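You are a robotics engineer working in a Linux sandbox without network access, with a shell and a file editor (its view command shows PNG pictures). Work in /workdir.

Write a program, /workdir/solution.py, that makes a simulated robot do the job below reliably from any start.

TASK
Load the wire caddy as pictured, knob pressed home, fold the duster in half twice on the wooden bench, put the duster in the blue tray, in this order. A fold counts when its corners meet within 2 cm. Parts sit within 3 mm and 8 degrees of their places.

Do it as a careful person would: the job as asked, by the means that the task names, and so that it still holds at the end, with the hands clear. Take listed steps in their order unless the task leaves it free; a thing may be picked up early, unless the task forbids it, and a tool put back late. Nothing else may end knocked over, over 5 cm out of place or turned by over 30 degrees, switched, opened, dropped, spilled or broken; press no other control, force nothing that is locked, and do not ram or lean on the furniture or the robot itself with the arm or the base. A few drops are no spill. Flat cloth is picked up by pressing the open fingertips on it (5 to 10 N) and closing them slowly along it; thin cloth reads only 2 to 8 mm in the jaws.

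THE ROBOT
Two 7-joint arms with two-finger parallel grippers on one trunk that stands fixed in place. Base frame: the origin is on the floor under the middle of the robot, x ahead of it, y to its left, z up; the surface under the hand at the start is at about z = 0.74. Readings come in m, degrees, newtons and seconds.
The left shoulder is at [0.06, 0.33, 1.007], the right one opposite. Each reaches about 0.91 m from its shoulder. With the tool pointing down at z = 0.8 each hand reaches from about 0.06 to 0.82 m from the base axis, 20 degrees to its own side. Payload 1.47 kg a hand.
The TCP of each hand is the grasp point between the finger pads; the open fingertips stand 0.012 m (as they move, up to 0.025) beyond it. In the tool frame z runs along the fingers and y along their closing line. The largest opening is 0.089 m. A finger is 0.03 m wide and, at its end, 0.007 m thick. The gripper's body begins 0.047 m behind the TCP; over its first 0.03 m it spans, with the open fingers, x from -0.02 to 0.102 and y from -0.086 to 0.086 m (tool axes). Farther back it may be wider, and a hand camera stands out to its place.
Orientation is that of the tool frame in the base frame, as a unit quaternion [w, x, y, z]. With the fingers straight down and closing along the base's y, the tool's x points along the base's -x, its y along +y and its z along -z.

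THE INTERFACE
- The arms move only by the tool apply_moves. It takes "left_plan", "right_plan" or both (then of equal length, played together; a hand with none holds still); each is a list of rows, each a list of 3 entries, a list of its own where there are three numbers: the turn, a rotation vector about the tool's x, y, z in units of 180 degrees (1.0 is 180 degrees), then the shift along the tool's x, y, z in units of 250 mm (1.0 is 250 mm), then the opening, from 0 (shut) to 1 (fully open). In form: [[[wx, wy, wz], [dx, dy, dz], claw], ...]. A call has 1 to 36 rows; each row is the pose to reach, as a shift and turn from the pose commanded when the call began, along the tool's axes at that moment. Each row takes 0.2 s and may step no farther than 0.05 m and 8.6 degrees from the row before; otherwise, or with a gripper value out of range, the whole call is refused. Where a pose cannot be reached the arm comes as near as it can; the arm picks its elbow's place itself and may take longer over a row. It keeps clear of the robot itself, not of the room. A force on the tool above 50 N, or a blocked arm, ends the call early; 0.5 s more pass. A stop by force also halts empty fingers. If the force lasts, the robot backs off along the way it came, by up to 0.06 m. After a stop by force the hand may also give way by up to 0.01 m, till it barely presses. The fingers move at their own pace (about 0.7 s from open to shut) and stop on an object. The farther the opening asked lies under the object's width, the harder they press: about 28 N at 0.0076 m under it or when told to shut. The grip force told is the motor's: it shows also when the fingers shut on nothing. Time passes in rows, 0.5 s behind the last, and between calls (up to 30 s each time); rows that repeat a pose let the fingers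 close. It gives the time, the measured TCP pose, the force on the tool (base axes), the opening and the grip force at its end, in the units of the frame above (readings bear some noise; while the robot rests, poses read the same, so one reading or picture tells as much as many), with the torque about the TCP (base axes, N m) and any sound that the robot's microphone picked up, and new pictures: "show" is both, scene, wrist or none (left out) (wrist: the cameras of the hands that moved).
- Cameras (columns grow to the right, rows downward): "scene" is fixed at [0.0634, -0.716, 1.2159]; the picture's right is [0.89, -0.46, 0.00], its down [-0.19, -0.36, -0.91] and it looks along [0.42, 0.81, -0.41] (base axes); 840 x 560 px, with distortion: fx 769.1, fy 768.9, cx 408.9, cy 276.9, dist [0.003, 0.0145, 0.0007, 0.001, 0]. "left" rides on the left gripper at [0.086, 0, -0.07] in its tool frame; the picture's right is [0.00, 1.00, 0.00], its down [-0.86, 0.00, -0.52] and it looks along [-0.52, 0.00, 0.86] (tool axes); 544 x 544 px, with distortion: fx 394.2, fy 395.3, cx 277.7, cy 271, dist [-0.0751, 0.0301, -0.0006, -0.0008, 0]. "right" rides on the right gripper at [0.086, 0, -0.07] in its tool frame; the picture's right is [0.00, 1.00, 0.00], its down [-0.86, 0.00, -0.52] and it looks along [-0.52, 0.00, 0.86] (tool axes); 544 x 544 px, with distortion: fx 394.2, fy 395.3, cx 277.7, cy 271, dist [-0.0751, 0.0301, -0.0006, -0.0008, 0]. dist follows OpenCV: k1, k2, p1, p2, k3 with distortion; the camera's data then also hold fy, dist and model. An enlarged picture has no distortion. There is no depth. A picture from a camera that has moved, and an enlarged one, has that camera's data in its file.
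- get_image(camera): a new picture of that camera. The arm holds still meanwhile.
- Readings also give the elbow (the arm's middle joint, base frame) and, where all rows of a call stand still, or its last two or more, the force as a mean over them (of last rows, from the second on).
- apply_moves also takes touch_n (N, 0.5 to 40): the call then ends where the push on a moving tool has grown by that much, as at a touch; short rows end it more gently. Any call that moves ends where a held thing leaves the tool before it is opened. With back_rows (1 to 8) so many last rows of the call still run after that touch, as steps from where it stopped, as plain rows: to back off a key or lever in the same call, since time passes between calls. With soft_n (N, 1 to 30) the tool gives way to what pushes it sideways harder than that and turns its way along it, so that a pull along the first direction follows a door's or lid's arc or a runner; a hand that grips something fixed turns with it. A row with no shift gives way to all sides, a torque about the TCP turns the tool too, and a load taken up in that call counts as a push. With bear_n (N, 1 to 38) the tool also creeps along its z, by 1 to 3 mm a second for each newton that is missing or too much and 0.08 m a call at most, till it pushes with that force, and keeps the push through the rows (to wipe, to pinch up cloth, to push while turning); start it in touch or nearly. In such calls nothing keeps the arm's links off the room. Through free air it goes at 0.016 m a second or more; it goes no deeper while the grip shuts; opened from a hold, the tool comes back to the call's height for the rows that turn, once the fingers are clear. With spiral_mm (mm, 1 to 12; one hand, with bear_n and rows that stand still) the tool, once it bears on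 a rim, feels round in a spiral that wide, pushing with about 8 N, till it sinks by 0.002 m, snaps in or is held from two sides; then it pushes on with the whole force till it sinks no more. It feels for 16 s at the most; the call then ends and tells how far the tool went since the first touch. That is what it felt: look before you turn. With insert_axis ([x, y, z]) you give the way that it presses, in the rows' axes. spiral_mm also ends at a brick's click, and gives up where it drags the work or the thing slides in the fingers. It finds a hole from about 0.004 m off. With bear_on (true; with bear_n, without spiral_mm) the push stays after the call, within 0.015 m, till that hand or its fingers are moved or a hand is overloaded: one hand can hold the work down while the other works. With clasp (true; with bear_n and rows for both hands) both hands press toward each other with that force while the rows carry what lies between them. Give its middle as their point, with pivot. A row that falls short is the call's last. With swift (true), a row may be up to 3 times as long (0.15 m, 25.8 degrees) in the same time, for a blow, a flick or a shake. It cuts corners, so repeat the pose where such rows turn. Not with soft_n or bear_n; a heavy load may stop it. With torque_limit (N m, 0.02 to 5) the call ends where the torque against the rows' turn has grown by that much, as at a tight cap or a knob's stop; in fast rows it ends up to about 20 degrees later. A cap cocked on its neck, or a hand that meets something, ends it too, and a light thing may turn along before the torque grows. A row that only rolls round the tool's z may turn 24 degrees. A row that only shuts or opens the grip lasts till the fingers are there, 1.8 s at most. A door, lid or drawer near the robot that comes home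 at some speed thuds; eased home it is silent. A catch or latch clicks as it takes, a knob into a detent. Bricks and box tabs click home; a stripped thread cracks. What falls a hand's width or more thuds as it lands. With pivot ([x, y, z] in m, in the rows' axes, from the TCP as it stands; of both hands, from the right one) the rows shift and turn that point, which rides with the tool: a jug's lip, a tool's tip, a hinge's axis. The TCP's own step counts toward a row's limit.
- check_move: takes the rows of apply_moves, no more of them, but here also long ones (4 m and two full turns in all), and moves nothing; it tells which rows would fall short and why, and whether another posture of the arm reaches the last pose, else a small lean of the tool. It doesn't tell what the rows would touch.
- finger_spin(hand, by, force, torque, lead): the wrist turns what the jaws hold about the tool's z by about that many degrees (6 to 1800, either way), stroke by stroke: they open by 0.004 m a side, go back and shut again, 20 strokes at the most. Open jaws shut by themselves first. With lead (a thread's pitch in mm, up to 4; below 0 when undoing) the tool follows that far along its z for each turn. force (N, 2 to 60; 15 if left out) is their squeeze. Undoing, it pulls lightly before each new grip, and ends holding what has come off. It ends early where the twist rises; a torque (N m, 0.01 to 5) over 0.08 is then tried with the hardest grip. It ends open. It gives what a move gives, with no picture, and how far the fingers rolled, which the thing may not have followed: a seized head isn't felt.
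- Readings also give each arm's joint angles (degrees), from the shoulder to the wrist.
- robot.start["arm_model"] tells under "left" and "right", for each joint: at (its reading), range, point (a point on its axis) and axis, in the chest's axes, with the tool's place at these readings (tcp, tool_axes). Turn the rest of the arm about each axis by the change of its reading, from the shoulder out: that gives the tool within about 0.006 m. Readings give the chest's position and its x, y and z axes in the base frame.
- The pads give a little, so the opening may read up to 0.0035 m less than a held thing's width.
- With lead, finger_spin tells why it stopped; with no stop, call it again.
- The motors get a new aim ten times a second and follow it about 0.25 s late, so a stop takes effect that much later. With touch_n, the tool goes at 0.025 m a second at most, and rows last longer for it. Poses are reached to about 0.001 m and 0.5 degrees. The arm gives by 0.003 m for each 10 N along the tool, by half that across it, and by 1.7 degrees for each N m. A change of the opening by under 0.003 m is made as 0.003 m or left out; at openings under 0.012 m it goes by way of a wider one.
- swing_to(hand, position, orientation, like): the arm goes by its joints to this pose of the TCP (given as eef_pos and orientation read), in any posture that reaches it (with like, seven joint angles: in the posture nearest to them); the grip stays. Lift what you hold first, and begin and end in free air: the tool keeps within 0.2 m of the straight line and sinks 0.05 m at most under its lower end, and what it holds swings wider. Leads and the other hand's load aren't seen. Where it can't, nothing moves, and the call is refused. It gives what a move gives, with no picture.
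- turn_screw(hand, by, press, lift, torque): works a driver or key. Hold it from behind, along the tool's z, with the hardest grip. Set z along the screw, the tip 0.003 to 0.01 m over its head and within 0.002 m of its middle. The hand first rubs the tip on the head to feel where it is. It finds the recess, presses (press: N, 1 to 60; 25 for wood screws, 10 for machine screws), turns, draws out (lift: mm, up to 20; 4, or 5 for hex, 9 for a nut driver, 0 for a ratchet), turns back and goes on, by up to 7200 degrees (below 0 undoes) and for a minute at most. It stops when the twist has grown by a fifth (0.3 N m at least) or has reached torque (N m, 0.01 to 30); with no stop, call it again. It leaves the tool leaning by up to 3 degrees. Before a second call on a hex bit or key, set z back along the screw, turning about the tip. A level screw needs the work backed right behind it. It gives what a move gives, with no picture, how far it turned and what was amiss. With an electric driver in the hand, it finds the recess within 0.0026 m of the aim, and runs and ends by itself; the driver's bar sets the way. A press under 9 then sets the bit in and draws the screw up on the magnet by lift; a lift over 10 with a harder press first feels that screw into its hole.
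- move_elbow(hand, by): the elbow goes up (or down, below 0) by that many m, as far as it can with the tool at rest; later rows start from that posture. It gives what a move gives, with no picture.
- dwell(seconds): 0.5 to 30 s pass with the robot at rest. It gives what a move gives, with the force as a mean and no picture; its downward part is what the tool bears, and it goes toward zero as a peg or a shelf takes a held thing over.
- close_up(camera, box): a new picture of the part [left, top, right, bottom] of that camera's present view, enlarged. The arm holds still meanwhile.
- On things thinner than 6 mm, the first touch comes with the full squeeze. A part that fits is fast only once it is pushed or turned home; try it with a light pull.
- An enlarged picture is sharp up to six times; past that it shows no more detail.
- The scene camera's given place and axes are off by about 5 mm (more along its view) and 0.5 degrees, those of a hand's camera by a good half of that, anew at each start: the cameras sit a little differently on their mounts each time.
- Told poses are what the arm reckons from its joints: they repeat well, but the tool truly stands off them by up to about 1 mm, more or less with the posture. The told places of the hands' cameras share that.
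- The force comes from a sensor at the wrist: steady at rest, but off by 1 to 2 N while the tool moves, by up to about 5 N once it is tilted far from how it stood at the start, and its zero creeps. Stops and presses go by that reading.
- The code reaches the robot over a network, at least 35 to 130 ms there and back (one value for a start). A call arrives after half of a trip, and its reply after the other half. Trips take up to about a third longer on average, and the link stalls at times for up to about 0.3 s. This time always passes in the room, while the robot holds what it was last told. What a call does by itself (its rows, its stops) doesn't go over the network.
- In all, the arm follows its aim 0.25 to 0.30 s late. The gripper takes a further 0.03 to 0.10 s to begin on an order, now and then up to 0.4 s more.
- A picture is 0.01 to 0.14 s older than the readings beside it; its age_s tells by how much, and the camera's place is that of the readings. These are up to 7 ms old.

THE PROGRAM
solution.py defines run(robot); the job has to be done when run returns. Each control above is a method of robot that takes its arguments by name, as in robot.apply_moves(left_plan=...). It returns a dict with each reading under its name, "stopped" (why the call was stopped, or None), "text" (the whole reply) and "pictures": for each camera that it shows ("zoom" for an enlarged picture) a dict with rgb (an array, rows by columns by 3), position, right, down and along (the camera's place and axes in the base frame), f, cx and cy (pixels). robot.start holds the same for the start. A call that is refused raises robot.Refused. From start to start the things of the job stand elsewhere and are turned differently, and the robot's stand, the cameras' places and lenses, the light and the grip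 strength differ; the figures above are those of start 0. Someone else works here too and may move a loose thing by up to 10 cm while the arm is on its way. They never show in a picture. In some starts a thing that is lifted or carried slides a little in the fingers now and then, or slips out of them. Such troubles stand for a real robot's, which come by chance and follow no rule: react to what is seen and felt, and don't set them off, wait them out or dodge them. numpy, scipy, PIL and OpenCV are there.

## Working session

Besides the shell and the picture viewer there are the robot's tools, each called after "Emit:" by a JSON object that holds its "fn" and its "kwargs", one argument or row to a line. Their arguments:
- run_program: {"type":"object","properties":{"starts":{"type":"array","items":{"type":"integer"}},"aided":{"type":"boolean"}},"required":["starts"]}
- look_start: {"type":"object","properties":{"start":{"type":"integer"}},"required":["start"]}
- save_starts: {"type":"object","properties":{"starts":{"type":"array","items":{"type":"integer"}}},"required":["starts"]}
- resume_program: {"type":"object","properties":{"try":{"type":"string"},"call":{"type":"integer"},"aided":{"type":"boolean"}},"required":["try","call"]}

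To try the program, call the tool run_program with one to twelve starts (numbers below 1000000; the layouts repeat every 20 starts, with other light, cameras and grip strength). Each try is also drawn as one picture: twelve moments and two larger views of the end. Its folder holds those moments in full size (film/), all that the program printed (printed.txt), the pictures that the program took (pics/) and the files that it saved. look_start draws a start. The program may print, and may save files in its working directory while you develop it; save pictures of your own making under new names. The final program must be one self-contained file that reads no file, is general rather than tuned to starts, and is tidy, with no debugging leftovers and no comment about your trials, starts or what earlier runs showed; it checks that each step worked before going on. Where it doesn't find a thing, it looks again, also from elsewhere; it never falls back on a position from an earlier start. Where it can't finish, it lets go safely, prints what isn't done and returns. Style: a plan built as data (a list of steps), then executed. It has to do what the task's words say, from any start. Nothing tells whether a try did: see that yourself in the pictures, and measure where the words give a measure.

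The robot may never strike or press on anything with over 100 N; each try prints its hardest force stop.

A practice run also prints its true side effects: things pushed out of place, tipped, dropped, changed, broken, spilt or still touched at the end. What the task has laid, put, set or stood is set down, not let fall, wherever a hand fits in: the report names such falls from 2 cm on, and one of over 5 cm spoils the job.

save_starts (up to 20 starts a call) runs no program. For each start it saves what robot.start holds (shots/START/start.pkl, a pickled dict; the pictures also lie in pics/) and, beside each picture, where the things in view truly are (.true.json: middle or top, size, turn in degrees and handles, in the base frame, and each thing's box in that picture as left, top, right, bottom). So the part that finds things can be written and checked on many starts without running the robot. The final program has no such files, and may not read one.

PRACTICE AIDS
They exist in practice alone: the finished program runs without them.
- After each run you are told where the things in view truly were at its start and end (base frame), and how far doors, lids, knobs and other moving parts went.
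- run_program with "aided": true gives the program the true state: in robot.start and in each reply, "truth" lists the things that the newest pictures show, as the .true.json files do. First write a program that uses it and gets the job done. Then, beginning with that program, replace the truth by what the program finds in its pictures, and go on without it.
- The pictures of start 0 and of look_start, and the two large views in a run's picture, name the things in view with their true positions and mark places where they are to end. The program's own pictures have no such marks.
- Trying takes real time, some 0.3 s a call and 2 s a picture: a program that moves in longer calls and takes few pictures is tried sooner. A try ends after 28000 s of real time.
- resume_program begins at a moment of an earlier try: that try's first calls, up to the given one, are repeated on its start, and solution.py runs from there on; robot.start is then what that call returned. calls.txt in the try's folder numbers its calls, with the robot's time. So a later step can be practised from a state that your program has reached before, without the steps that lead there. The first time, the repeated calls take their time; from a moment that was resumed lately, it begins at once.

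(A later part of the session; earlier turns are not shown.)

```bash
cd /workdir/dev; ls src; wc -l src/*; cat src/50*.py
```

```text
10_geometry.py
20_view.py
30_find.py
40_rig.py
50_caddy.py
60_duster.py
70_run.py
  171 src/10_geometry.py
  304 src/20_view.py
  233 src/30_find.py
  210 src/40_rig.py
  382 src/50_caddy.py
  547 src/60_duster.py
   60 src/70_run.py
 1907 total
# ---------------------------------------------------------------- loading the caddy

LOADER = "left"
TRAVEL_Z = 0.890
FINGER_ROOM = 0.014
AMPLE_ROOM, TIGHT_ROOM = 0.006, 0.0025
HOVER = 0.055
PRESS_HOME = 34
STEEPEST = 65
ASKEW = 13
NEAR_SEAT = 0.009
UPRIGHT_REACH = 0.68
REEL_YAWS, KNOB_YAWS = {0: 0, 180: 0}, {0: 0, 180: 0.006, 90: 0.009, -90: 0.009}
FAR_TILTS = (8, 15, 22, 29, 36)
BENCH_LOOKOUTS = [(0.51, 0.37), (0.55, 0.15), (0.62, 0.37), (0.48, 0.45)]
PART_LOOKOUTS = [(-0.02, -0.17, -90), (-0.02, 0.17, -90), (0.08, 0.0, -180), (0.20, 0.12, -180), (0.0, -0.40, -180)]


def hand_boxes(width):
    """The fingers, the gripper's body and the wrist behind it, as boxes in the tool frame."""
    span = 0.042 + width / 2
    return finger_boxes(width) + [((-0.02, -span, -0.077), (0.102, span, -0.047)),
                                  ((-0.05, -0.075, -0.25), (0.115, 0.075, -0.077))]


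class Loader:
    """Puts the parts on the caddy with one hand."""

    def __init__(self, rig):
        self.rig, self.jig = rig, None
        self.places, self.sightings = {}, {name: [] for name in PARTS}
        self.loaded, self.unsure = {}, False
        self.cloth, self.bumps = NOWHERE, NOWHERE

    # ---- looking

    def look(self):
        return self.rig.look(LOADER, board=self.jig and self.jig.board)

    def look_from_above(self, xy, distance=0.42, yaw=-90):
        self.rig.opening[LOADER] = FULL_WIDTH
        self.rig.move(LOADER, *self.rig.way_over(LOADER, camera_over(point(xy, BOARD_Z), distance, yaw, 8), TRAVEL_Z))
        return self.look()

    def find_jig(self):
        for xy in BENCH_LOOKOUTS:
            view = self.look_from_above(xy, 0.48)
            caddy = find_caddy(view, xy)
            if caddy is not None:
                self.jig = Jig(caddy)
                self.survey()
                self.measure_caddy()
                return
        raise Setback("the caddy is not in sight")

    def post_axes(self):
        """The hand's axes at the posts: it closes across the caddy, its camera toward +y."""
        angle = heading(self.jig.caddy.axes[:, 0])
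        return tool_axes(-90 + wrap(2 * (angle + 90)) / 2)

    def laden_shape(self, eye):
        """The edges of the caddy and of the parts that have been put on it."""
        return np.concatenate([caddy_shape(eye)] + [PARTS[name].shape(eye - at) + [at, 0 * at]
                                                    for name, at in self.loaded.items()])

    def measure_caddy(self):
        """Fits the caddy from close by, in the posture in which the hand will load it."""
        self.rig.opening[LOADER] = FULL_WIDTH
        self.rig.travel(LOADER, Pose(self.jig.on_post(0, POST_TOPS[0] + 0.035), self.post_axes()), TRAVEL_Z)
        view, shape, caddy = self.rig.look(LOADER), self.laden_shape, self.jig.caddy
        for reach in (0.015, 0.004):
            seeds = [slide_onto_edges(view, shape, caddy * Pose(np.zeros(3), turn(Z * angle)), reach)[1]
                     .at_height(self.jig.caddy.at[2]) for angle in (-2, 0, 2)]
            caddy = max((fit_shape(view, shape, seed, [0.004, 0.004, 0.0015], LEVEL + [1.5]) for seed in seeds),
                        key=lambda pose: rate(view, shape, pose))
        if rate(view, shape, caddy) < (0.3 if self.loaded else 0.4):
            raise Setback("the caddy is not where it was seen")
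        if not self.loaded or length((Jig(caddy).posts - self.jig.posts)[:, :2]).max() > 0.002:
            self.jig = Jig(caddy)
        self.unsure = False

    def seat(self, name, post, height):
        """Where the part's middle belongs; the caddy is measured anew if it may have been pushed."""
        if self.unsure:
            self.measure_caddy()
        return self.jig.on_post(post, CADDY_DECK + height + PARTS[name].height / 2)

    def sight(self, name, view, middle, half):
        """The part's pose near a point, or None if the view does not show it there."""
        pose = PARTS[name].find(view, middle, half, self.jig, self.sightings[name][-2:])
        if pose is not None:
            self.sightings[name].append((view, pose))
        return pose

    def survey(self):
        """Looks over the board, and notes where the loose parts and the duster are."""
        middle = self.jig.board.at
        view = self.look_from_above(middle - X * 0.02)
        found = {name: self.sight(name, view, middle, 0.36) for name in PARTS if name not in self.loaded}
        self.places.update({name: pose for name, pose in found.items() if pose is not None})
        plan = Map(view, middle, 0.36, BENCH_Z + 0.012, 0.004)
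        self.cloth = plan.points[cv2.morphologyEx(np.uint8(plan.of(painted(view, "duster")) > 0.5),
                                                  cv2.MORPH_OPEN, plan.disc(0.004)) > 0]
        if "yellow reel" in self.places:
            self.cloth = self.cloth[length(self.cloth - self.places["yellow reel"].at) > 0.036]

    def locate(self, name):
        """Where the part is, looking over the board and round it if that is not known. It is then struck off."""
        if name not in self.places:
            self.survey()
        if name in self.places:
            return self.places.pop(name)
        for x, y, yaw in PART_LOOKOUTS:
            middle = self.jig.board.at + [x, y, 0]
            pose = self.sight(name, self.look_from_above(middle, yaw=yaw), middle, 0.33)
            if pose is not None:
                return pose
        raise Setback(f"the {name} is not in sight")

    # ---- choosing grips

    def fixtures(self):
        """Points on the rigid things that stand up from the bench, on the leaflet's space and on the side wall."""
        parts = [pose.out(PARTS[name].cloud) for name, pose in self.places.items()]
        return np.concatenate([self.jig.posts, self.jig.edge, self.jig.leaflet, self.jig.wall] + parts)

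    def obstacles(self):
        return np.concatenate([self.fixtures(), self.cloth])

    def clearance(self, hand, width, obstacles):
        """The least room round the hand, or how far it would go into something."""
        boxes = hand_boxes(width)
        near = hand.into(obstacles[length(obstacles - hand.at) < 0.26])
        room = min(box_distance(near, low, high).min(initial=1) for low, high in boxes)
        tip, gap = tip_reach(width - FINGER_ROOM), width / 2
        low_points = [[x, s * y, tip] for x in (-FINGER_HALF, 0, FINGER_HALF) for s in (1, -1)
                      for y in (gap - FINGER_ROOM / 2, gap + 0.009)]
        low_points = hand.out(np.concatenate([low_points] + [box_corners(*box) for box in boxes[4:]]))
        above = (low_points[:, 2] - self.jig.floor(low_points, 0.0015)).min()
        return room if above > 0.001 else min(room, above - 0.002)

    @staticmethod
    def low_grips(part, pose, stances):
        """Hand poses in these stances whose fingertips go just past the part's middle, each with a cost."""
        below = part.radius if pose.lying else part.height / 2
        for (axes, cost), share, offset in product(stances, (0.55, 0.3), np.arange(-0.011, 0.0101, 0.003)):
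            yield (Pose(pose.at + axes @ [offset, 0, share * below - tip_reach(part.width)], axes),
                   cost + 0.3 * abs(offset - 0.004) - 0.6 * share * below + 0.004 * axes[2, 0])

    @staticmethod
    def deep_grips(name, pose):
        """Hand poses whose fingertips go nearly to the foot of a standing or leaning part, each with a cost."""
        part, lean = PARTS[name], lean_of(pose.axes[:, 2]) * (pose.tilt > 5)
        yaws = heading(pose.axes[:, 0]) + np.array([0, 180]) if name == "top bar" else range(-90, -450, -15)
        stances = [(tool_axes(yaw, lean), 0) for yaw in yaws]
        if pose.tilt > 12:
            stances += [(tool_axes(heading(lean) + way + skew), 0.004 + 0.001 * (way < 0))
                        for way in (90, -90) for skew in (0, 8, -8)]
        for (axes, cost), lift, offset in product(stances, (0.0035, 0.006, 0.009), (0, 0.0035, -0.0035, 0.007, -0.007)):
            hand = Pose(pose.at + axes @ [offset, 0, part.height / 2 - lift - tip_reach(part.width)], axes)
            yield hand, cost + 0.4 * abs(offset) + 0.6 * lift + abs(wrist_yaw(LOADER, hand) + 90) * 1e-5

    def grips(self, name, pose):
        """Hand poses that could take the part, each with a cost. Far out, the fingers may point outward."""
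        part, outward = PARTS[name], point(pose.at[:2] - SHOULDERS[LOADER], 0)
        facing = heading(-pose.axes[:, 2]) if pose.lying else -90
        yaws = [(facing + skew, cost) for skew, cost in (KNOB_YAWS if name == "knob" else REEL_YAWS).items()]
        if pose.tilt > 50:
            yield from self.low_grips(part, pose, [(turn(Z * yaw) @ turn(Y * slant) @ DOWN, cost)
                                                   for yaw, cost in yaws for slant in (-15, 0)])
        else:
            yield from self.deep_grips(name, pose)
        if length(outward) > UPRIGHT_REACH and name != "top bar":
            yaws = yaws if pose.lying else [(heading(-outward) + skew, 0.006) for skew in (0, 25, -25)]
            yield from self.low_grips(part, pose, [(tool_axes(yaw, pointing(unit(outward), tilt)), cost + tilt * 1e-4)
                                                   for yaw, cost in yaws for tilt in FAR_TILTS])

    def best_grip(self, name, pose):
        """The grip with the best balance of room and cost; it shuns places where a finger has met something unseen."""
        obstacles, width = self.obstacles(), PARTS[name].width + FINGER_ROOM
        grips = [(hand, cost + 0.05 * (abs(wrist_roll(LOADER, hand)) > 152)
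                  + max(strain(LOADER, hand), strain(LOADER, along_fingers(hand, -HOVER))))
                 for hand, cost in self.grips(name, pose)]
        best, best_merit = None, -np.inf
        for hand, cost in sorted(grips, key=lambda grip: grip[1]):
            if AMPLE_ROOM - cost > best_merit:
                room = min(self.clearance(hand, width, obstacles), max(self.clearance(hand, width, self.bumps), 0),
                           self.clearance(along_fingers(hand, -HOVER), FULL_WIDTH, obstacles))
                merit = min(room, AMPLE_ROOM) + 3 * min(room - TIGHT_ROOM, 0) - cost
                if merit > best_merit:
                    best, best_merit = hand, merit
        if self.clearance(best, width, self.fixtures()) < -0.008 or strain(LOADER, best) > 0.015:
            raise Setback(f"the hand cannot get at the {name}")
        return in_reach(LOADER, best)

    # ---- taking and putting down

    def take(self, name):
        """Grips the part and lifts it. Gives its pose in the tool frame."""
        part, rig = PARTS[name], self.rig
        rig.opening[LOADER] = FULL_WIDTH
        pose = self.locate(name)
        grip = self.best_grip(name, pose)
        for _ in range(4):
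            hover = along_fingers(grip, -HOVER)
            rig.travel(LOADER, hover, 0 if rig.is_at(LOADER, hover, 0.03) else TRAVEL_Z)
            pose = self.sight(name, self.look(), pose.at, 0.13)
            if pose is None:
                raise Setback(f"the {name} is no longer where it was")
            grip = self.best_grip(name, pose)
            if rig.is_at(LOADER, along_fingers(grip, -HOVER), 0.021):
                break
        rig.opening[LOADER] = part.width + FINGER_ROOM
        rig.move(LOADER, along_fingers(grip, -0.8 * HOVER), along_fingers(grip, -part.height - 0.008), step=0.015)
        rig.move(LOADER, grip, step=0.005, touch_n=5)
        past_middle = tip_reach(part.width) - rig.pose(LOADER).into(pose.at)[2]
        if not rig.is_at(LOADER, grip, 0.005) or pose.lying and past_middle < 0.0015:
            tips = [[0, way * (rig.opening[LOADER] / 2 + 0.005), tip_reach(part.width)] for way in (1, -1)]
            self.bumps = np.concatenate([self.bumps, rig.pose(LOADER).out(tips)])
            raise Setback(f"the fingers met something beside the {name}")
        rig.fingers({LOADER: [part.width + 0.006, part.width, part.width - 0.006] + [part.width - 0.011] * 2})
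        if not self.holds(name):
            raise Setback(f"the fingers did not close on the {name}")
        held, self.sightings[name], self.bumps = rig.pose(LOADER).inverse() * pose, [], NOWHERE
        rig.move(LOADER, rig.pose(LOADER).moved(Z * 0.015), rig.pose(LOADER).at_height(TRAVEL_Z), step=0.02)
        return Pose(held.at * [1, 0, 1], held.axes)

    def holds(self, name):
        return -0.0065 < self.rig.width(LOADER) - PARTS[name].width < 0.0025

    def keep_hold(self, name):
        if not self.holds(name):
            raise Setback(f"the {name} slipped out of the fingers")

    def measure_hold(self, name, held):
        """Where the part now sits between the fingers."""
        part = PARTS[name]
        self.keep_hold(name)
        view = self.rig.look(LOADER, holding=True)
        shifts, seeds = np.arange(-0.012, 0.0121, 0.001), [view.tool * held]
        for roll in part.rolls:
            guesses = [view.tool * Pose(held.at + [x, 0, z], turn(Y * (roll + angle)) @ held.axes)
                       for angle in (0, -7, 7, -15, 15) for x in shifts for z in shifts[::2]]
            seeds += sorted(guesses, key=lambda guess: -rate(view, part.shape, guess))[:4]
        poses = [fit_shape(view, part.shape, seed, [0.003, 0.0006, 0.003], [1.5, 5, 1.5], view.tool.axes,
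                           (8, 6, 4, 3, 3)) for seed in seeds]
        best = max(poses, key=lambda pose: rate(view, part.shape, pose))
        if not part.shows(view, best):
            raise Setback(f"the {name} does not show between the fingers")
        return view.tool.inverse() * best

    def hand_for(self, name, held, at, axes):
        """The hand pose, nearest to these axes, that brings the held part upright to a point."""
        axes = turn(-lean_of(axes @ held.axes[:, 2])) @ axes
        if name == "top bar":
            skew = heading(axes @ held.axes[:, 0]) - heading(self.jig.caddy.axes[:, 0])
            axes = turn(Z * -wrap(2 * skew) / 2) @ axes
        return Pose(at - axes @ held.at, axes)

    def let_go(self, width):
        self.rig.fingers({LOADER: [min(FULL_WIDTH, width + extra) for extra in (-0.002, 0.002, 0.006, FINGER_ROOM)]})
        hand = self.rig.pose(LOADER)
        clear = along_fingers(hand, -0.03)
        self.rig.move(LOADER, clear, clear.at_least(TRAVEL_Z), step=0.025)

    def set_down(self, name, held):
        """Stands the held part on a free piece of the board; a knob held the wrong way round for that is laid there."""
        part, rig, obstacles = PARTS[name], self.rig, self.obstacles()
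        slant = np.degrees(np.arctan2(held.axes[0, 2], -held.axes[2, 2]))
        if name == "knob" and held.lying and held.axes[0, 2] < 0.5:
            slant = 0
        slant = STEEPEST if abs(slant) > 50 else max(slant, -20)
        choices = []
        for spot in (self.jig.board.out([x, y, 0]) for x in np.arange(-0.09, 0.091, 0.03)
                     for y in np.arange(-0.01, 0.111, 0.03)):
            for yaw in (-90, -270, -135, -225, -180) if abs(slant) > 10 else (-90,):
                axes = turn(Z * yaw) @ turn(Y * slant) @ DOWN
                points = held.out(part.cloud) @ axes.T
                hand = Pose(point(spot - axes @ held.at, BOARD_Z - points[:, 2].min()), axes)
                free = length(obstacles[:, None, :2] - (hand.at + points)[::5, :2]).min()
                room = self.clearance(hand.moved(Z * 0.006), part.width + FINGER_ROOM, obstacles)
                merit = min(free, 0.035) + 3 * min(room, 0.015) - 0.05 * length(spot - self.jig.board.at)
                choices.append((merit, hand))
        best = [hand for _, hand in sorted(choices, key=lambda choice: -choice[0])[:12]]
        hand = next((hand for hand in best if rig.reaches(LOADER, *rig.way_over(LOADER, hand, TRAVEL_Z))), best[0])
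        rig.move(LOADER, *rig.way_over(LOADER, hand.moved(Z * 0.022), TRAVEL_Z))
        rig.move(LOADER, hand.moved(Z * -0.004), step=0.004, touch_n=3)
        if self.holds(name):
            self.places[name] = Pose(point(rig.pose(LOADER).out(held.at), BOARD_Z + part.height / 2))
        self.let_go(part.width)

    # ---- threading on

    def lower_onto(self, name, held, seat, post_top, may_feel):
        """Slides the held part down its post. True if it has come to its seat, or for the knob onto the tip."""
        rig, part = self.rig, PARTS[name]
        goal = self.hand_for(name, held, seat, self.post_axes())
        rise = post_top + part.height / 2 - seat[2]
        rig.move(LOADER, goal.moved(Z * (rise + 0.006)), step=0.015)
        rig.sounds = ""
        for feel in (may_feel, False):
            self.keep_hold(name)
            rig.move(LOADER, rig.pose(LOADER).at_height(goal.at[2] - 0.002), step=0.005, touch_n=7)
            self.keep_hold(name)
            *astray, left = rig.pose(LOADER).at - goal.at
            if left < NEAR_SEAT and length(astray) < max(0.0055, (rise - left) / 3):
                return True
            if not feel or left < rise - 0.004:
                break
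            self.unsure = True
            rig.fingers({LOADER: [rig.opening[LOADER]] * 2}, bear_n=9, spiral_mm=4)
        rig.move(LOADER, rig.pose(LOADER).at_height(goal.at[2] + rise + 0.015), step=0.01)
        return False

    def put_on(self, name, held, post, seat):
        """Carries the held part to its post and leaves it there. False if it had to be set down again."""
        part = PARTS[name]
        post_top = self.jig.on_post(post, POST_TOPS[post])[2]
        over = point(seat, self.jig.on_post(0, POST_TOPS[0])[2] + 0.022 + part.height / 2)
        self.rig.travel(LOADER, self.hand_for(name, held, over, self.post_axes()), TRAVEL_Z)
        for may_feel in (False, True, True):
            held = self.measure_hold(name, held)
            if held.tilt < 180 - ASKEW:
                break
            if self.lower_onto(name, held, seat, post_top, may_feel):
                self.let_go(part.width)
                return True
        self.set_down(name, held)
        return False

    def rise_over(self, name, seat):
        """How high over its seat the hand's camera shows the part, which has to be on its post."""
        part = PARTS[name]
        self.rig.opening[LOADER] = FULL_WIDTH
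        self.rig.travel(LOADER, Pose(point(seat, TRAVEL_Z), self.post_axes()), TRAVEL_Z)
        view = self.look()
        seeds = [Pose(seat + Z * rise, self.jig.caddy.axes) for rise in (0, 0.003, 0.006, 0.009)]
        poses = [fit_shape(view, part.shape, seed, [0.001, 0.001, 0.002], [2, 2, 1]) for seed in seeds]
        best = max(poses, key=lambda pose: rate(view, part.shape, pose))
        if not part.shows(view, best) or length((best.at - seat)[:2]) > 0.0035:
            raise Setback(f"the {name} is not on its post")
        self.places[name] = best
        return best.at[2] - seat[2]

    def load(self, name, post, height):
        """Puts the part on a post, its underside at a height over the caddy's deck."""
        for _ in range(4):
            seat, held = self.seat(name, post, height), self.take(name)
            if held.tilt < 180 - ASKEW:
                self.set_down(name, held)
            elif self.put_on(name, held, post, seat):
                break
        seat = self.seat(name, post, height)
        if self.rise_over(name, seat) > (0.012 if name == "knob" else 0.0045):
            raise Setback(f"the {name} has not gone down to its seat")
        self.loaded[name] = self.jig.caddy.into(seat)

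    def press_knob(self, post, height):
        """Presses the knob down onto the bar with the shut fingers, till it is heard to snap or seen to be home."""
        rig, seat = self.rig, self.seat("knob", post, height)
        home = Pose(seat + Z * (KNOB_HEIGHT / 2 + tip_reach(0)), self.post_axes())
        rig.opening[LOADER] = 0
        rig.travel(LOADER, home.moved(Z * 0.02), TRAVEL_Z + 0.01)
        for depth in (0.016, 0.020):
            rig.move(LOADER, home.moved(Z * -depth), step=0.003, touch_n=PRESS_HOME)
            rig.move(LOADER, home.moved(Z * (0.02 + depth)), step=0.02)
            snapped = "snap" in rig.sounds or "click" in rig.sounds
            if snapped:
                break
        if self.rise_over("knob", seat) > (0.005 if snapped else 0.002):
            raise Setback("the knob is not home")

    def recover(self):
        """After a setback: puts down what the hand still holds and lifts the hand clear."""
        rig, self.unsure = self.rig, True
        if rig.width(LOADER) > rig.opening[LOADER] + 0.004:
            rig.move(LOADER, *rig.way_over(LOADER, Pose(point(self.jig.board.at, 0.83), self.post_axes()), TRAVEL_Z))
            rig.move(LOADER, rig.pose(LOADER).at_height(BOARD_Z + 0.024), step=0.005, touch_n=3)
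        self.let_go(rig.width(LOADER))
        rig.unwind(LOADER, PARKED[LOADER])
```

View /workdir/runs/064_start458/film.png

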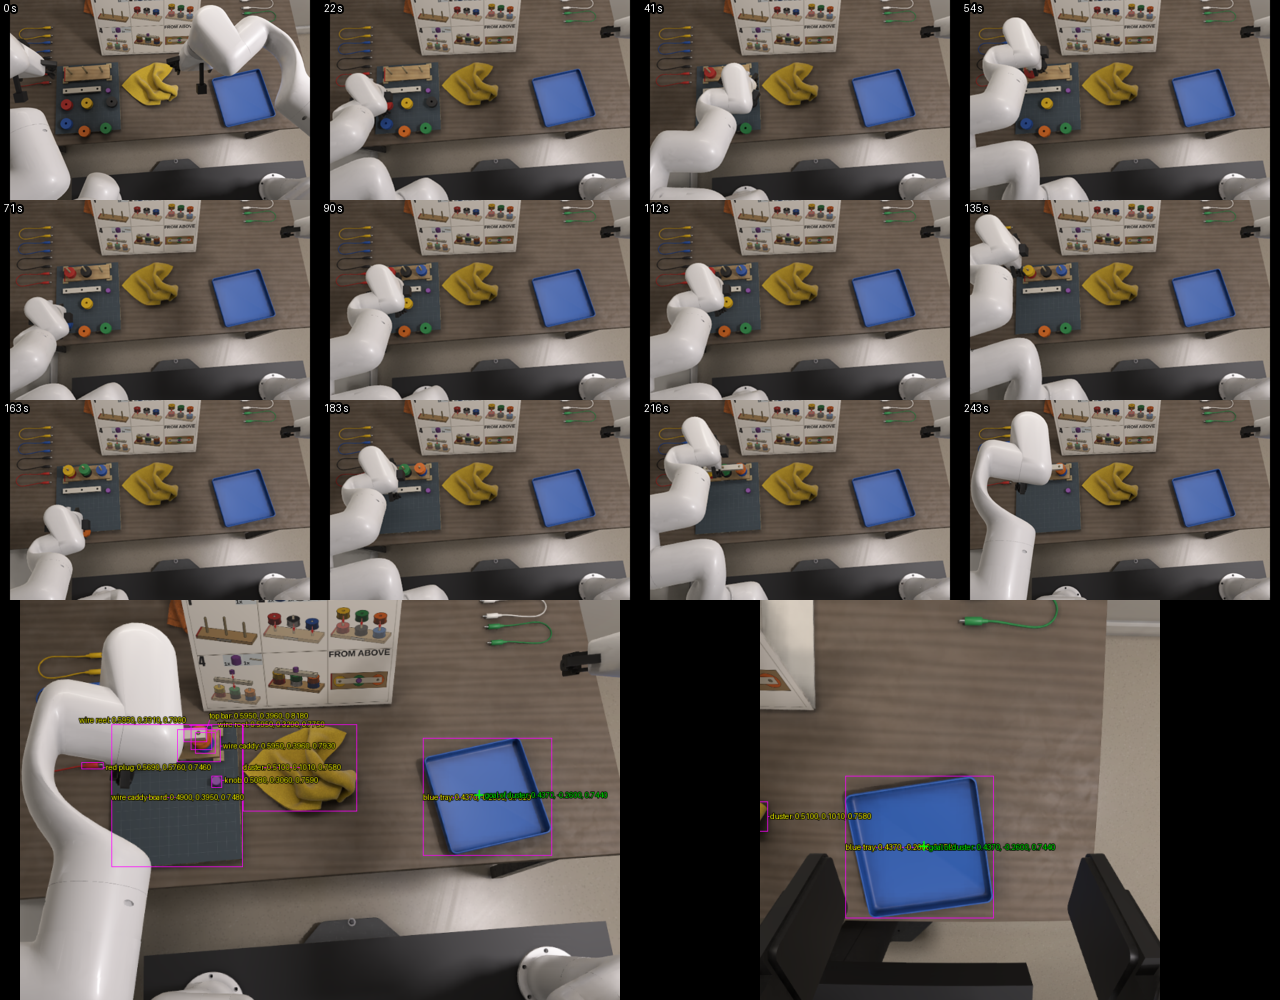

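```bash
cd /workdir; python3 dev/mo.py 064_start458 133 175 400; cat dev/mo.py; cat dev/src/30_find.py
```

```text
12
import sys,glob
from PIL import Image, ImageDraw
run,lo,hi=sys.argv[1],int(sys.argv[2]),int(sys.argv[3])
size=int(sys.argv[4]) if len(sys.argv)>4 else 360
fs=[f for f in sorted(glob.glob(f'/workdir/runs/{run}/pics/*.png')) if lo<=int(f.split('/')[-1][:3])<=hi]
cols=max(1,min(len(fs),1800//size)); rows=(len(fs)+cols-1)//cols
im=Image.new('RGB',(cols*size,rows*size))
for i,f in enumerate(fs):
    x=Image.open(f).convert('RGB').resize((size,size)); ImageDraw.Draw(x).text((4,4),f.split('/')[-1],fill=(255,255,0)); im.paste(x,(i%cols*size,i//cols*size))
im.save('/tmp/mo.png'); print(len(fs))
# ---------------------------------------------------------------- finding the rigid things

COLOURS = {"red": (2, 9, 0.35), "orange": (21, 9, 0.50), "yellow": (48, 12, 0.52), "green": (135, 25, 0.22),
           "blue": (221, 14, 0.42), "purple": (284, 20, 0.22), "duster": (53, 14.5, 0.40)}
LEVEL = [0.1, 0.1]
FLIP = Pose(np.zeros(3), turn(X * 180))


def painted(view, colour, loosely=False):
    if colour == "black" and loosely:
        return (view.saturation < 0.35) & (view.value < 190)
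    if colour == "black":
        neutral = (abs(view.warmth - 0.05) < 0.1) & (abs(view.greenness) < 0.07) & (view.value < 130)
        return neutral | (view.value < 48) & (view.saturation < 0.35) & (view.warmth > -0.1)
    if colour == "white":
        return (view.saturation < 0.24) & (view.value > 105)
    if colour == "wood":
        return view.coloured(34, 9, 0.28, 135) & (view.saturation < 0.52)
    hue, spread, saturation = COLOURS[colour]
    if loosely:
        return view.coloured(hue, 1.3 * spread, 0.55 * saturation, 12)
    return view.coloured(hue, spread, saturation)


def share_painted(view, colour, points, loosely=True):
    """The share of those of the points in sight that show this colour."""
    points = points[view.sees(points)]
    return sample(np.float32(painted(view, colour, loosely)), view.project(points)).mean() if len(points) else 0.0


def find_caddy(view, middle):
    """The caddy's frame: on the board, x toward its red end."""
    plan = Map(view, middle, 0.4, BOARD_Z + CADDY_DECK, 0.0015)
    for outline in plan.patches(plan.of(painted(view, "wood")) > 0.5, thinnest=0.022, gaps=0.010)[:5]:
        centre, angle, size = rectangle_of(outline)
        if not (0.15 < size[0] < 0.25 and 0.045 < size[1] < 0.10):
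            continue
        seeds = [slide_onto_edges(view, caddy_shape, Pose(point(centre, BOARD_Z), turn(Z * (angle + k))), 0.03)
                 for k in (-4, -2, 0, 2, 4)]
        caddy = fit_shape(view, caddy_shape, max(seeds, key=lambda seed: seed[0])[1], [0.01, 0.01, 0.002], LEVEL + [3])
        stripe = np.linspace((0.0955, -0.025, CADDY_DECK), (0.0955, 0.025, CADDY_DECK), 12)
        for end in (caddy, caddy * Pose(np.zeros(3), turn(Z * 180))):
            if share_painted(view, "red", end.out(stripe)) > 0.4 and rate(view, caddy_shape, end) > 0.45:
                return end.at_height(BOARD_Z)
    return None


class Jig:
    """The board with the caddy in its brackets."""

    def __init__(self, caddy):
        self.caddy = caddy
        self.board = caddy * Pose(BOARD_FROM_CADDY)
        self.posts = np.concatenate([self.on_post(post, np.arange(top, CADDY_DECK, -0.005))
                                     for post, top in POST_TOPS.items()])
        self.edge = self.board.out(np.concatenate(face_edges(BOARD_HALF, -0.0025, (50, 50), 0))[:, 0])
        self.leaflet = np.array([point(caddy.at + [LEAFLET_BEHIND_CADDY + 0.36 * z, -y, 0], BENCH_Z + z)
                                 for y in np.arange(0, 0.5, 0.02) for z in np.arange(0, 0.27, 0.02)])
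        self.wall = np.array([point(self.board.at + [x, BENCH_END_FROM_BOARD, 0], BENCH_Z + z)
                              for x in np.arange(-0.3, 0.5, 0.02) for z in np.arange(0, 0.37, 0.02)])

    def on_post(self, post, height):
        return self.caddy.out(X * post * POST_PITCH + np.multiply.outer(height, Z))

    def floor(self, at, margin=0.0):
        """The height of what lies under these points."""
        def over(frame, half):
            return np.all(abs(frame.into(at)[..., :2]) < half + margin, -1)

        return np.select([over(self.caddy, CADDY_HALF), over(self.board, BOARD_HALF)],
                         [BOARD_Z + CADDY_DECK, BOARD_Z], BENCH_Z)

    def screened(self, at):
        """Whether these points lie behind the leaflet, where its printed parts would seem to be."""
        return (at[..., 0] > self.caddy.at[0] + LEAFLET_BEHIND_CADDY + 0.02) & (at[..., 1] < self.caddy.at[1] - 0.02)

    def unrest(self, points):
        """How far a thing with these surface points floats over the floor or sinks into it."""
        sunk = (self.floor(points, -0.003) - points[:, 2]).max()
        afloat = (points[:, 2] - self.floor(points, 0.003)).min()
        unpropped = points[:, 2].min() - self.floor(points.mean(0), 0.001)
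        return max(sunk, afloat, unpropped, 0.0)


class Drum:
    """A reel. Its frame has z along the bore, toward the end that goes on top."""

    headings, rolls = range(0, 180, 20), [0]

    def __init__(self, colour, shape, radius, height, good):
        self.colour, self.shape, self.radius, self.height, self.good = colour, shape, radius, height, good
        self.width = 2 * radius
        self.cloud = np.concatenate([ring_edge(Z * z, share * radius, 24)[:, 0]
                                     for z, share in ((height / 2, 1), (height / 2, 0.5), (0, 1), (-height / 2, 1))])
        self.skin = np.concatenate([ring_edge(Z * z, 0.65 * radius, 12)[:, 0] for z in (0.4 * height, 0)])

    def spots(self, view, middle, half, jig):
        """Places where a patch of the right colour and size lies, the likeliest first."""
        plan = Map(view, middle, half + 2 * self.radius, BENCH_Z + self.height, self.radius / 11)
        inner = np.pad(plan.disc(0.85 * self.radius), 13)
        outer = plan.disc(2 * self.radius) - np.pad(plan.disc(1.55 * self.radius), 5)
        kernel = inner / inner.sum() - 0.6 * outer / outer.sum()
        mask = painted(view, self.colour)
        searched = (length(plan.points[..., :2] - middle[:2]) < half) & ~jig.screened(plan.points)
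        match = cv2.filter2D(plan.of(mask), -1, kernel) * searched
        peaks = (match > 0.42) & (match == ndimage.maximum_filter(match, 15))
        order = np.argsort(-match[peaks])
        found = []
        pixels = np.argwhere(mask)[:, ::-1]
        for spot in plan.points[peaks][order][:8]:
            uv, reach = view.project(spot), 1.4 * self.radius * view.focal[0] / length(spot - view.camera.at)
            for _ in range(3):
                uv = np.vstack([pixels[length(pixels - uv) < reach], uv]).mean(0)
            spot = view.on_plane(uv, plan.z)
            if all(length(spot - other) > self.radius for other in found):
                found.append(spot)
        return found[:4]

    def guesses(self, view, spot, jig):
        """The ways it may rest there, in three groups: standing or on a post, leaning, lying."""
        def at_height(z, axes):
            return Pose(view.on_plane(view.project(spot), z), axes)

        floors = {float(jig.floor(spot, margin)) for margin in (-0.025, 0, 0.025)}
        levels = [max(floors) + level * REEL_HEIGHT for level in (1, 2) if max(floors) > BOARD_Z]
        rise = self.radius * np.sin(np.radians(24)) + self.height / 2 * np.cos(np.radians(24))
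        return ([at_height(floor + self.height / 2, np.eye(3)) for floor in list(floors) + levels],
                [at_height(min(floors) + rise, turn(toward(angle) * 24)) for angle in range(0, 360, 45)],
                [at_height(floor + self.radius, turn(toward(angle) * 90))
                 for angle in self.headings for floor in floors])

    def refine(self, view, guess):
        lean = 1.5 if guess.tilt < 1 else 8
        return fit_shape(view, self.shape, guess, [0.004, 0.004, 0.0012], [lean, lean, 8])

    def misfit(self, view, pose):
        """How much of its colour shows just outside the silhouette that it would have in this pose."""
        hull = cv2.convexHull(np.float32(view.project(pose.out(self.cloud))))[:, 0]
        halo = hull + 3 * unit(hull - view.project(pose.at))
        return sample(np.float32(painted(view, self.colour)), halo).mean() if self.colour != "black" else 0.0

    def find(self, view, middle, half, jig, earlier=()):
        """Its pose in the view. Earlier pairs of a view and a pose help to tell how it rests."""
        def merit(pose):
            return (rate(view, self.shape, pose) - 0.5 * self.misfit(view, pose) - 0.03 * (5 < pose.tilt < 80)
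                    + sum(0.5 * slide_onto_edges(other, self.shape, pose, 0.0015)[0] for other, _ in earlier)
                    - min(0.1, 30 * max(0, jig.unrest(pose.out(self.cloud)) - 0.0015)))

        for spot in self.spots(view, middle, half, jig):
            seeds = [pose for _, pose in earlier if length(pose.at - spot) < 0.04]
            for guesses, count in zip(self.guesses(view, spot, jig), (5, 3, 4)):
                slid = [slide_onto_edges(view, self.shape, guess, 0.004 + self.radius / 4) for guess in guesses]
                seeds += [pose for _, pose in sorted(slid, key=lambda seed: -seed[0])[:count]]
            best = max((self.refine(view, pose) for pose in seeds), key=merit)
            if self.shows(view, best):
                return self.top_up(view, best)
        return None

    def top_up(self, view, pose):
        return pose if pose.tilt < 90 else pose * FLIP

    def shows(self, view, pose):
        return rate(view, self.shape, pose) > self.good and share_painted(view, self.colour, pose.out(self.skin)) > 0.55


class Knob(Drum):
    """The knob. It is about as long as it is wide, so its shading has to tell how it rests."""

    headings, rolls = range(0, 360, 20), [0, 90, 180, 270]

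    def misfit(self, view, pose):
        """Also counts how uneven the shade is where it should be even: on its end, and along its flank."""
        eye = unit(pose.into(view.camera.at))
        spokes = ring_edge(np.zeros(3), 1, 24)[:, 0]
        patches = [(spoke * self.radius + np.outer(np.linspace(-0.0065, 0.0055, 7), Z), spoke @ eye)
                   for spoke in spokes if spoke @ eye > 0.25]
        if abs(eye[2]) > 0.25:
            end = np.concatenate([spokes * 0.0055, spokes * 0.0075]) + Z * np.sign(eye[2]) * self.height / 2
            patches.append((end, 7 * abs(eye[2])))
        shade, own = np.log(view.value + 15), np.float32(painted(view, self.colour, True))
        uneven, weights = [0.0], [1e-6]
        for points, weight in patches:
            uv = view.project(pose.out(points))
            shown = view.sees(pose.out(points)) & (sample(own, uv) > 0.5)
            if shown.sum() > 3:
                uneven.append(sample(shade, uv)[shown].std())
                weights.append(weight * shown.mean())
        return super().misfit(view, pose) + 9 * np.average(uneven, weights=weights)

    def top_up(self, view, pose):
        """The same pose with z toward the end without a hole."""
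        facing = pose if pose.into(view.camera.at)[2] > 0 else pose * FLIP
        rings = (facing.out(ring_edge(Z * self.height / 2, radius, 12)[:, 0]) for radius in (0.002, 0.0065))
        middle, rim = (np.median(sample(view.value, view.project(ring))) for ring in rings)
        return facing * FLIP if middle < 0.75 * rim else facing


class Bar:
    """The top bar. Its frame has x along it and z along its holes."""

    colour, shape, good, rolls = "white", staticmethod(bar_shape), 0.45, [0]
    width, height = 2 * BAR_HALF[1], 2 * BAR_HALF[2]
    cloud = np.array([[x, y, z] for x in np.linspace(-1, 1, 33) for y in (-1, 0, 1) for z in (-1, 1)]) * BAR_HALF
    skin = np.array([[x, 0, BAR_HALF[2]] for x in (-0.05, -0.04, -0.03, -0.02, 0.02, 0.03, 0.04, 0.05)])
    shows = Drum.shows

    def find(self, view, middle, half, jig, earlier=()):
        plan = Map(view, middle, half + 0.09, BOARD_Z + self.height, 0.001)
        light = plan.of(painted(view, "white") * view.value)
        for outline in [patch for level in (175, 150, 120) for patch in plan.patches(light > level, 0.010, 0.012)[:8]]:
            centre, angle, size = rectangle_of(outline)
            if not (0.09 < size[0] < 0.19 and 0.015 < size[1] < 0.04):
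                continue
            poses = []
            for floor, slope in ((BOARD_Z, 0), (BENCH_Z, 0), (BOARD_Z - 0.002, 6), (BOARD_Z - 0.002, -6)):
                top = view.on_plane(view.project(point(centre, plan.z)), floor + self.height)
                guess = Pose(top - Z * BAR_HALF[2], turn(Z * angle) @ turn(Y * slope))
                guess = slide_onto_edges(view, bar_shape, guess, 0.008 + abs(0.16 - size[0]) / 2)[1]
                poses.append(fit_shape(view, bar_shape, guess, [0.004, 0.004, 0.002], [1, 1 + abs(slope) / 2, 3],
                                       guess.axes))
            best = max(poses, key=lambda pose: rate(view, bar_shape, pose) + 0.02 * (pose.tilt < 2)
                       + sum(0.5 * slide_onto_edges(other, bar_shape, pose, 0.0015)[0] for other, _ in earlier))
            if self.shows(view, best):
                return best
        return None


PARTS = {colour + " reel": Drum(colour, reel_shape, REEL_RADIUS, REEL_HEIGHT, 0.42)
         for colour in ("red", "black", "blue", "yellow", "green", "orange")}
PARTS["top bar"] = Bar()
PARTS["knob"] = Knob("purple", knob_shape, KNOB_RADIUS, KNOB_HEIGHT, 0.35)
```

View /tmp/mo.png

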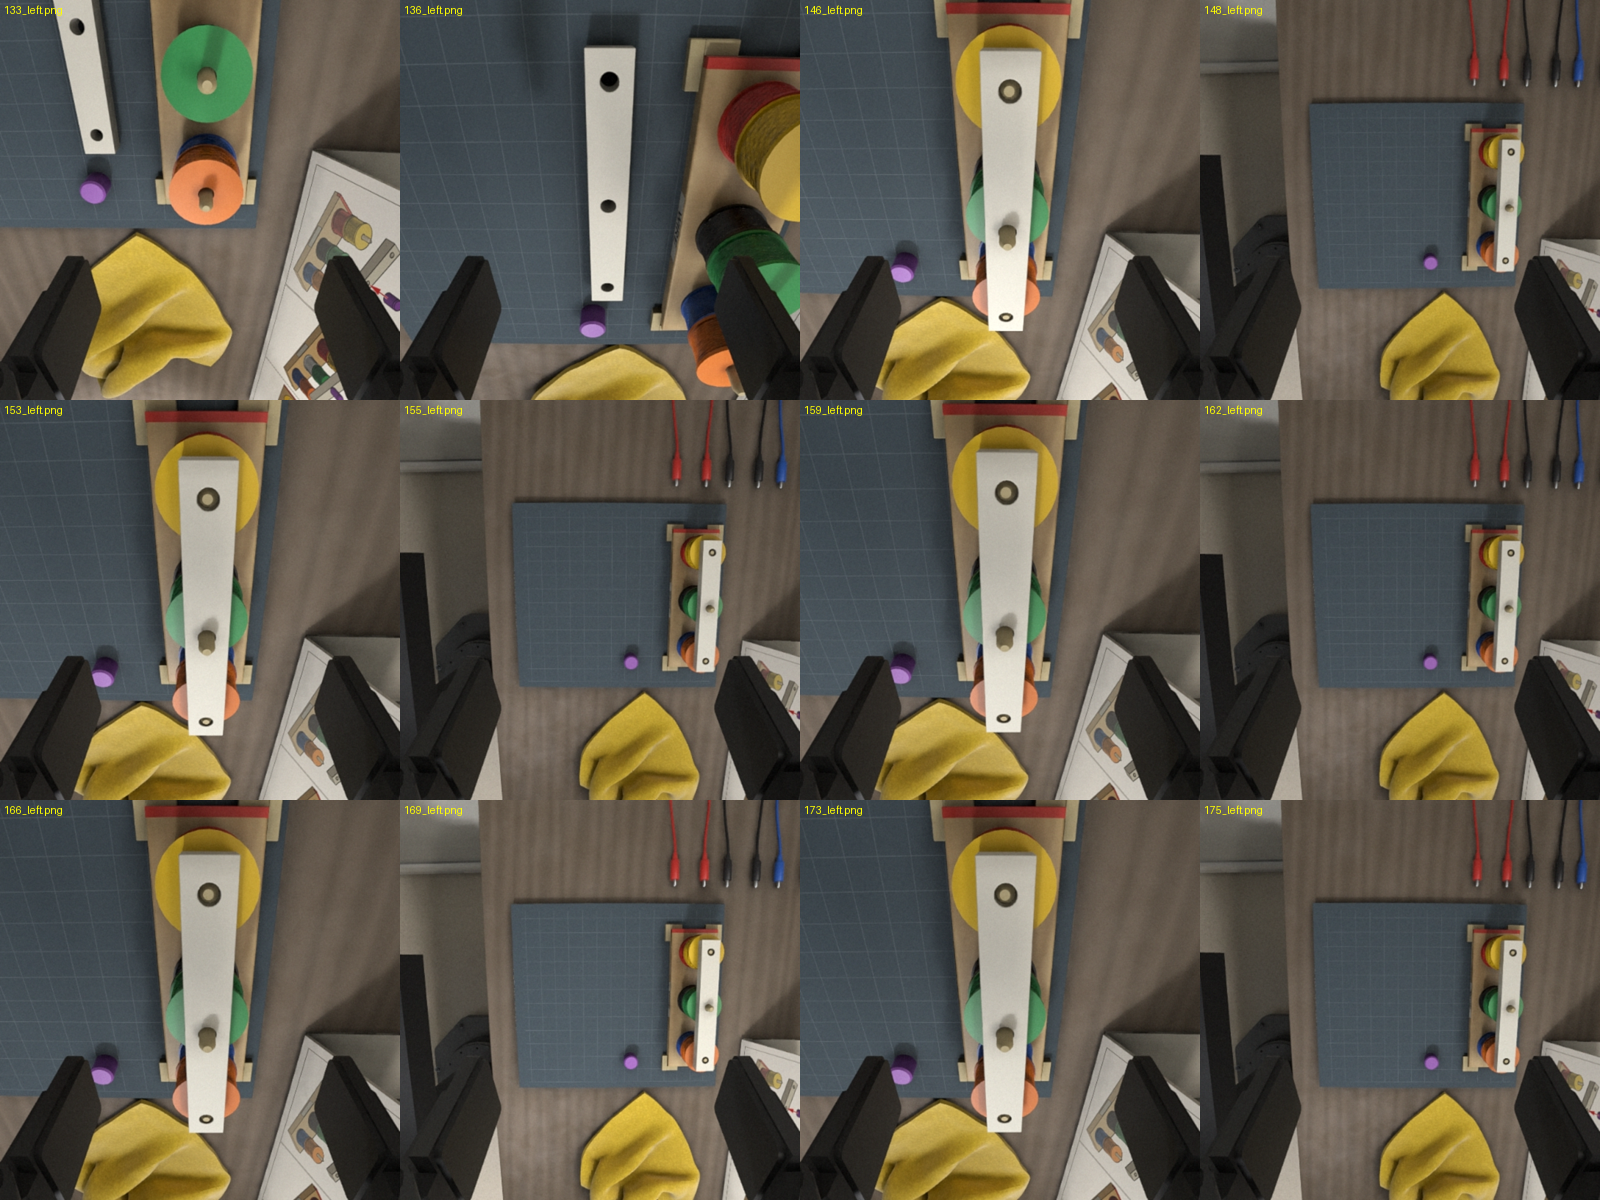

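```bash
cd /workdir; ls runs/064_start457/pics | grep png | tr '\n' ' '; echo; sed -n 1,400p runs/064_start457/calls.txt | grep -n get_image | tail -60 | cut -c1-40 | tr '\n' ';'; sed -n 1,80p dev/src/10_geometry.py | head -60; grep -n "POST_TOPS\|CADDY_DECK\|BAR_HALF\|REEL_HEIGHT" dev/src/[12]*.py
```

```text
000_left.png 000_right.png 000_scene.png 002_right.png 005_left.png 007_left.png 009_left.png 012_left.png 014_left.png 022_left.png 029_left.png 032_left.png 039_left.png 047_left.png 050_left.png 057_left.png 065_left.png 068_left.png 070_left.png 073_left.png 080_left.png 088_left.png 090_left.png 101_left.png 104_left.png 106_left.png 113_left.png 120_left.png 123_left.png 130_left.png 137_left.png 139_left.png 149_left.png 151_left.png 154_left.png 164_left.png 166_left.png 168_left.png 175_left.png 182_left.png 184_left.png 191_left.png 198_left.png 203_left.png 206_right.png 210_left.png 212_right.png 213_left.png 225_left.png 227_right.png 228_left.png 240_left.png 241_left.png 243_left.png 244_right.png 250_left.png 251_right.png 259_left.png 261_left.png 269_left.png 277_left.png 279_left.png 280_left.png 281_left.png 282_left.png 284_left.png 294_left.png 296_right.png 297_left.png 308_left.png 310_right.png 311_left.png 322_left.png 324_right.png 325_left.png 336_left.png 337_left.png 340_left.png 341_right.png 346_left.png 347_right.png 356_left.png 358_left.png 365_left.png 370_left.png 371_left.png 375_right.png 377_right.png 385_right.png 394_right.png 
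111:111 187.4 s get_image;113:113 189.2 s get_image;122:122 201.4 s get_image;124:124 204.2 s get_image;126:126 207.7 s get_image;135:135 220.2 s get_image;137:137 223.2 s get_image;139:139 226.7 s get_image;145:145 235.5 s get_image;151:151 246.1 s get_image;153:153 248.6 s get_image;159:159 258.6 s get_image;165:165 276.4 s get_image;170:170 283.3 s get_image;173:173 287.7 s get_image;176:176 294.0 s get_image;178:178 300.1 s get_image;179:179 300.3 s get_image;189:189 332.2 s get_image;191:191 336.9 s get_image;192:192 337.1 s get_image;202:202 369.7 s get_image;203:203 370.3 s get_image;205:205 374.9 s get_image;206:206 375.0 s get_image;211:211 389.3 s get_image;212:212 389.5 s get_image;220:220 405.5 s get_image;222:222 408.8 s get_image;229:229 424.6 s get_image;236:236 434.6 s get_image;238:238 436.0 s get_image;239:239 436.4 s get_image;240:240 436.8 s get_image;241:241 437.3 s get_image;243:243 440.4 s get_image;252:252 461.9 s get_image;254:254 466.8 s get_image;255:255 467.0 s get_image;265:265 498.1 s get_image;267:267 503.2 s get_image;268:268 503.4 s get_image;278:278 534.5 s get_image;280:280 539.3 s get_image;281:281 539.5 s get_image;291:291 570.8 s get_image;292:292 571.2 s get_image;294:294 575.7 s get_image;295:295 575.9 s get_image;300:300 589.8 s get_image;301:301 589.9 s get_image;309:309 606.8 s get_image;311:311 610.1 s get_image;318:318 621.0 s get_image;323:323 629.3 s get_image;324:324 629.6 s get_image;327:327 636.2 s get_image;329:329 640.1 s get_image;337:337 654.4 s get_image;345:345 671.3 s get_image;"""Loads the wire caddy, folds the duster in half twice and lays it in the blue tray.

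Everything is found with the two hand cameras. Lengths are in metres, angles in degrees.
"""
from collections import Counter, namedtuple
from contextlib import suppress
from itertools import product

import cv2
import numpy as np
from scipy import ndimage
from scipy.spatial.transform import Rotation

BENCH_Z = 0.740
BOARD_Z = 0.751
BOARD_HALF = np.array([0.135, 0.150])
BOARD_FROM_CADDY = np.array([0.0, 0.105, 0.0])
CADDY_HALF = np.array([0.098, 0.032])
CADDY_DECK = 0.012
LEAFLET_BEHIND_CADDY = 0.06
BENCH_END_FROM_BOARD = 0.39
POST_PITCH = 0.066
POST_RADIUS = 0.004
POST_TOPS = {1: 0.0755, 0: 0.085, -1: 0.0755}
REEL_RADIUS, REEL_HEIGHT = 0.022, 0.024
KNOB_RADIUS, KNOB_HEIGHT = 0.010, 0.017
BAR_HALF = np.array([0.080, 0.011, 0.007])

SHOULDERS = {"left": np.array([0.06, 0.33]), "right": np.array([0.06, -0.33])}
FULL_WIDTH = 0.0888
FINGER_HALF = 0.014
CAMERA_AT = np.array([0.0864, 0.0, -0.0704])
CAMERA_AXES = np.array([[0, 1, 0], [-0.85594, 0, -0.51707], [-0.51707, 0, 0.85594]]).T
DOWN = np.diag([-1.0, 1.0, -1.0])
X, Y, Z = np.eye(3)
NOWHERE = np.zeros((0, 3))


class Setback(Exception):
    """One attempt at a step did not work; the step may be tried again."""


class Undone(Setback):
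    """What the step before should have left is not there; that step has to be done again."""


# ---------------------------------------------------------------- geometry

class Pose:
    """A frame: its origin and its axes (as columns)."""

    def __init__(self, at, axes=np.eye(3)):
        self.at = np.array(at, float)
        self.axes = np.array(axes, float)

    def out(self, points):
        return np.asarray(points) @ self.axes.T + self.at

    def into(self, points):
        return (np.asarray(points) - self.at) @ self.axes
dev/src/10_geometry.py:19:CADDY_DECK = 0.012
dev/src/10_geometry.py:24:POST_TOPS = {1: 0.0755, 0: 0.085, -1: 0.0755}
dev/src/10_geometry.py:25:REEL_RADIUS, REEL_HEIGHT = 0.022, 0.024
dev/src/10_geometry.py:27:BAR_HALF = np.array([0.080, 0.011, 0.007])
dev/src/20_view.py:162:    for z in (REEL_HEIGHT / 2, -REEL_HEIGHT / 2):
dev/src/20_view.py:187:    holes = [hole_edge(point((k * POST_PITCH, 0), BAR_HALF[2]), 0.0044) for k in (-1, 0, 1)]
dev/src/20_view.py:188:    return np.concatenate(face_edges(BAR_HALF, BAR_HALF[2], (24, 6), 0.003) + holes)
dev/src/20_view.py:192:    edges = face_edges(CADDY_HALF, CADDY_DECK, (24, 10), 0.006)
dev/src/20_view.py:193:    for post, top in POST_TOPS.items():
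dev/src/20_view.py:194:        edges += flank_edges(X * post * POST_PITCH, POST_RADIUS, CADDY_DECK + 0.015, top - 0.006, 10, eye)
```

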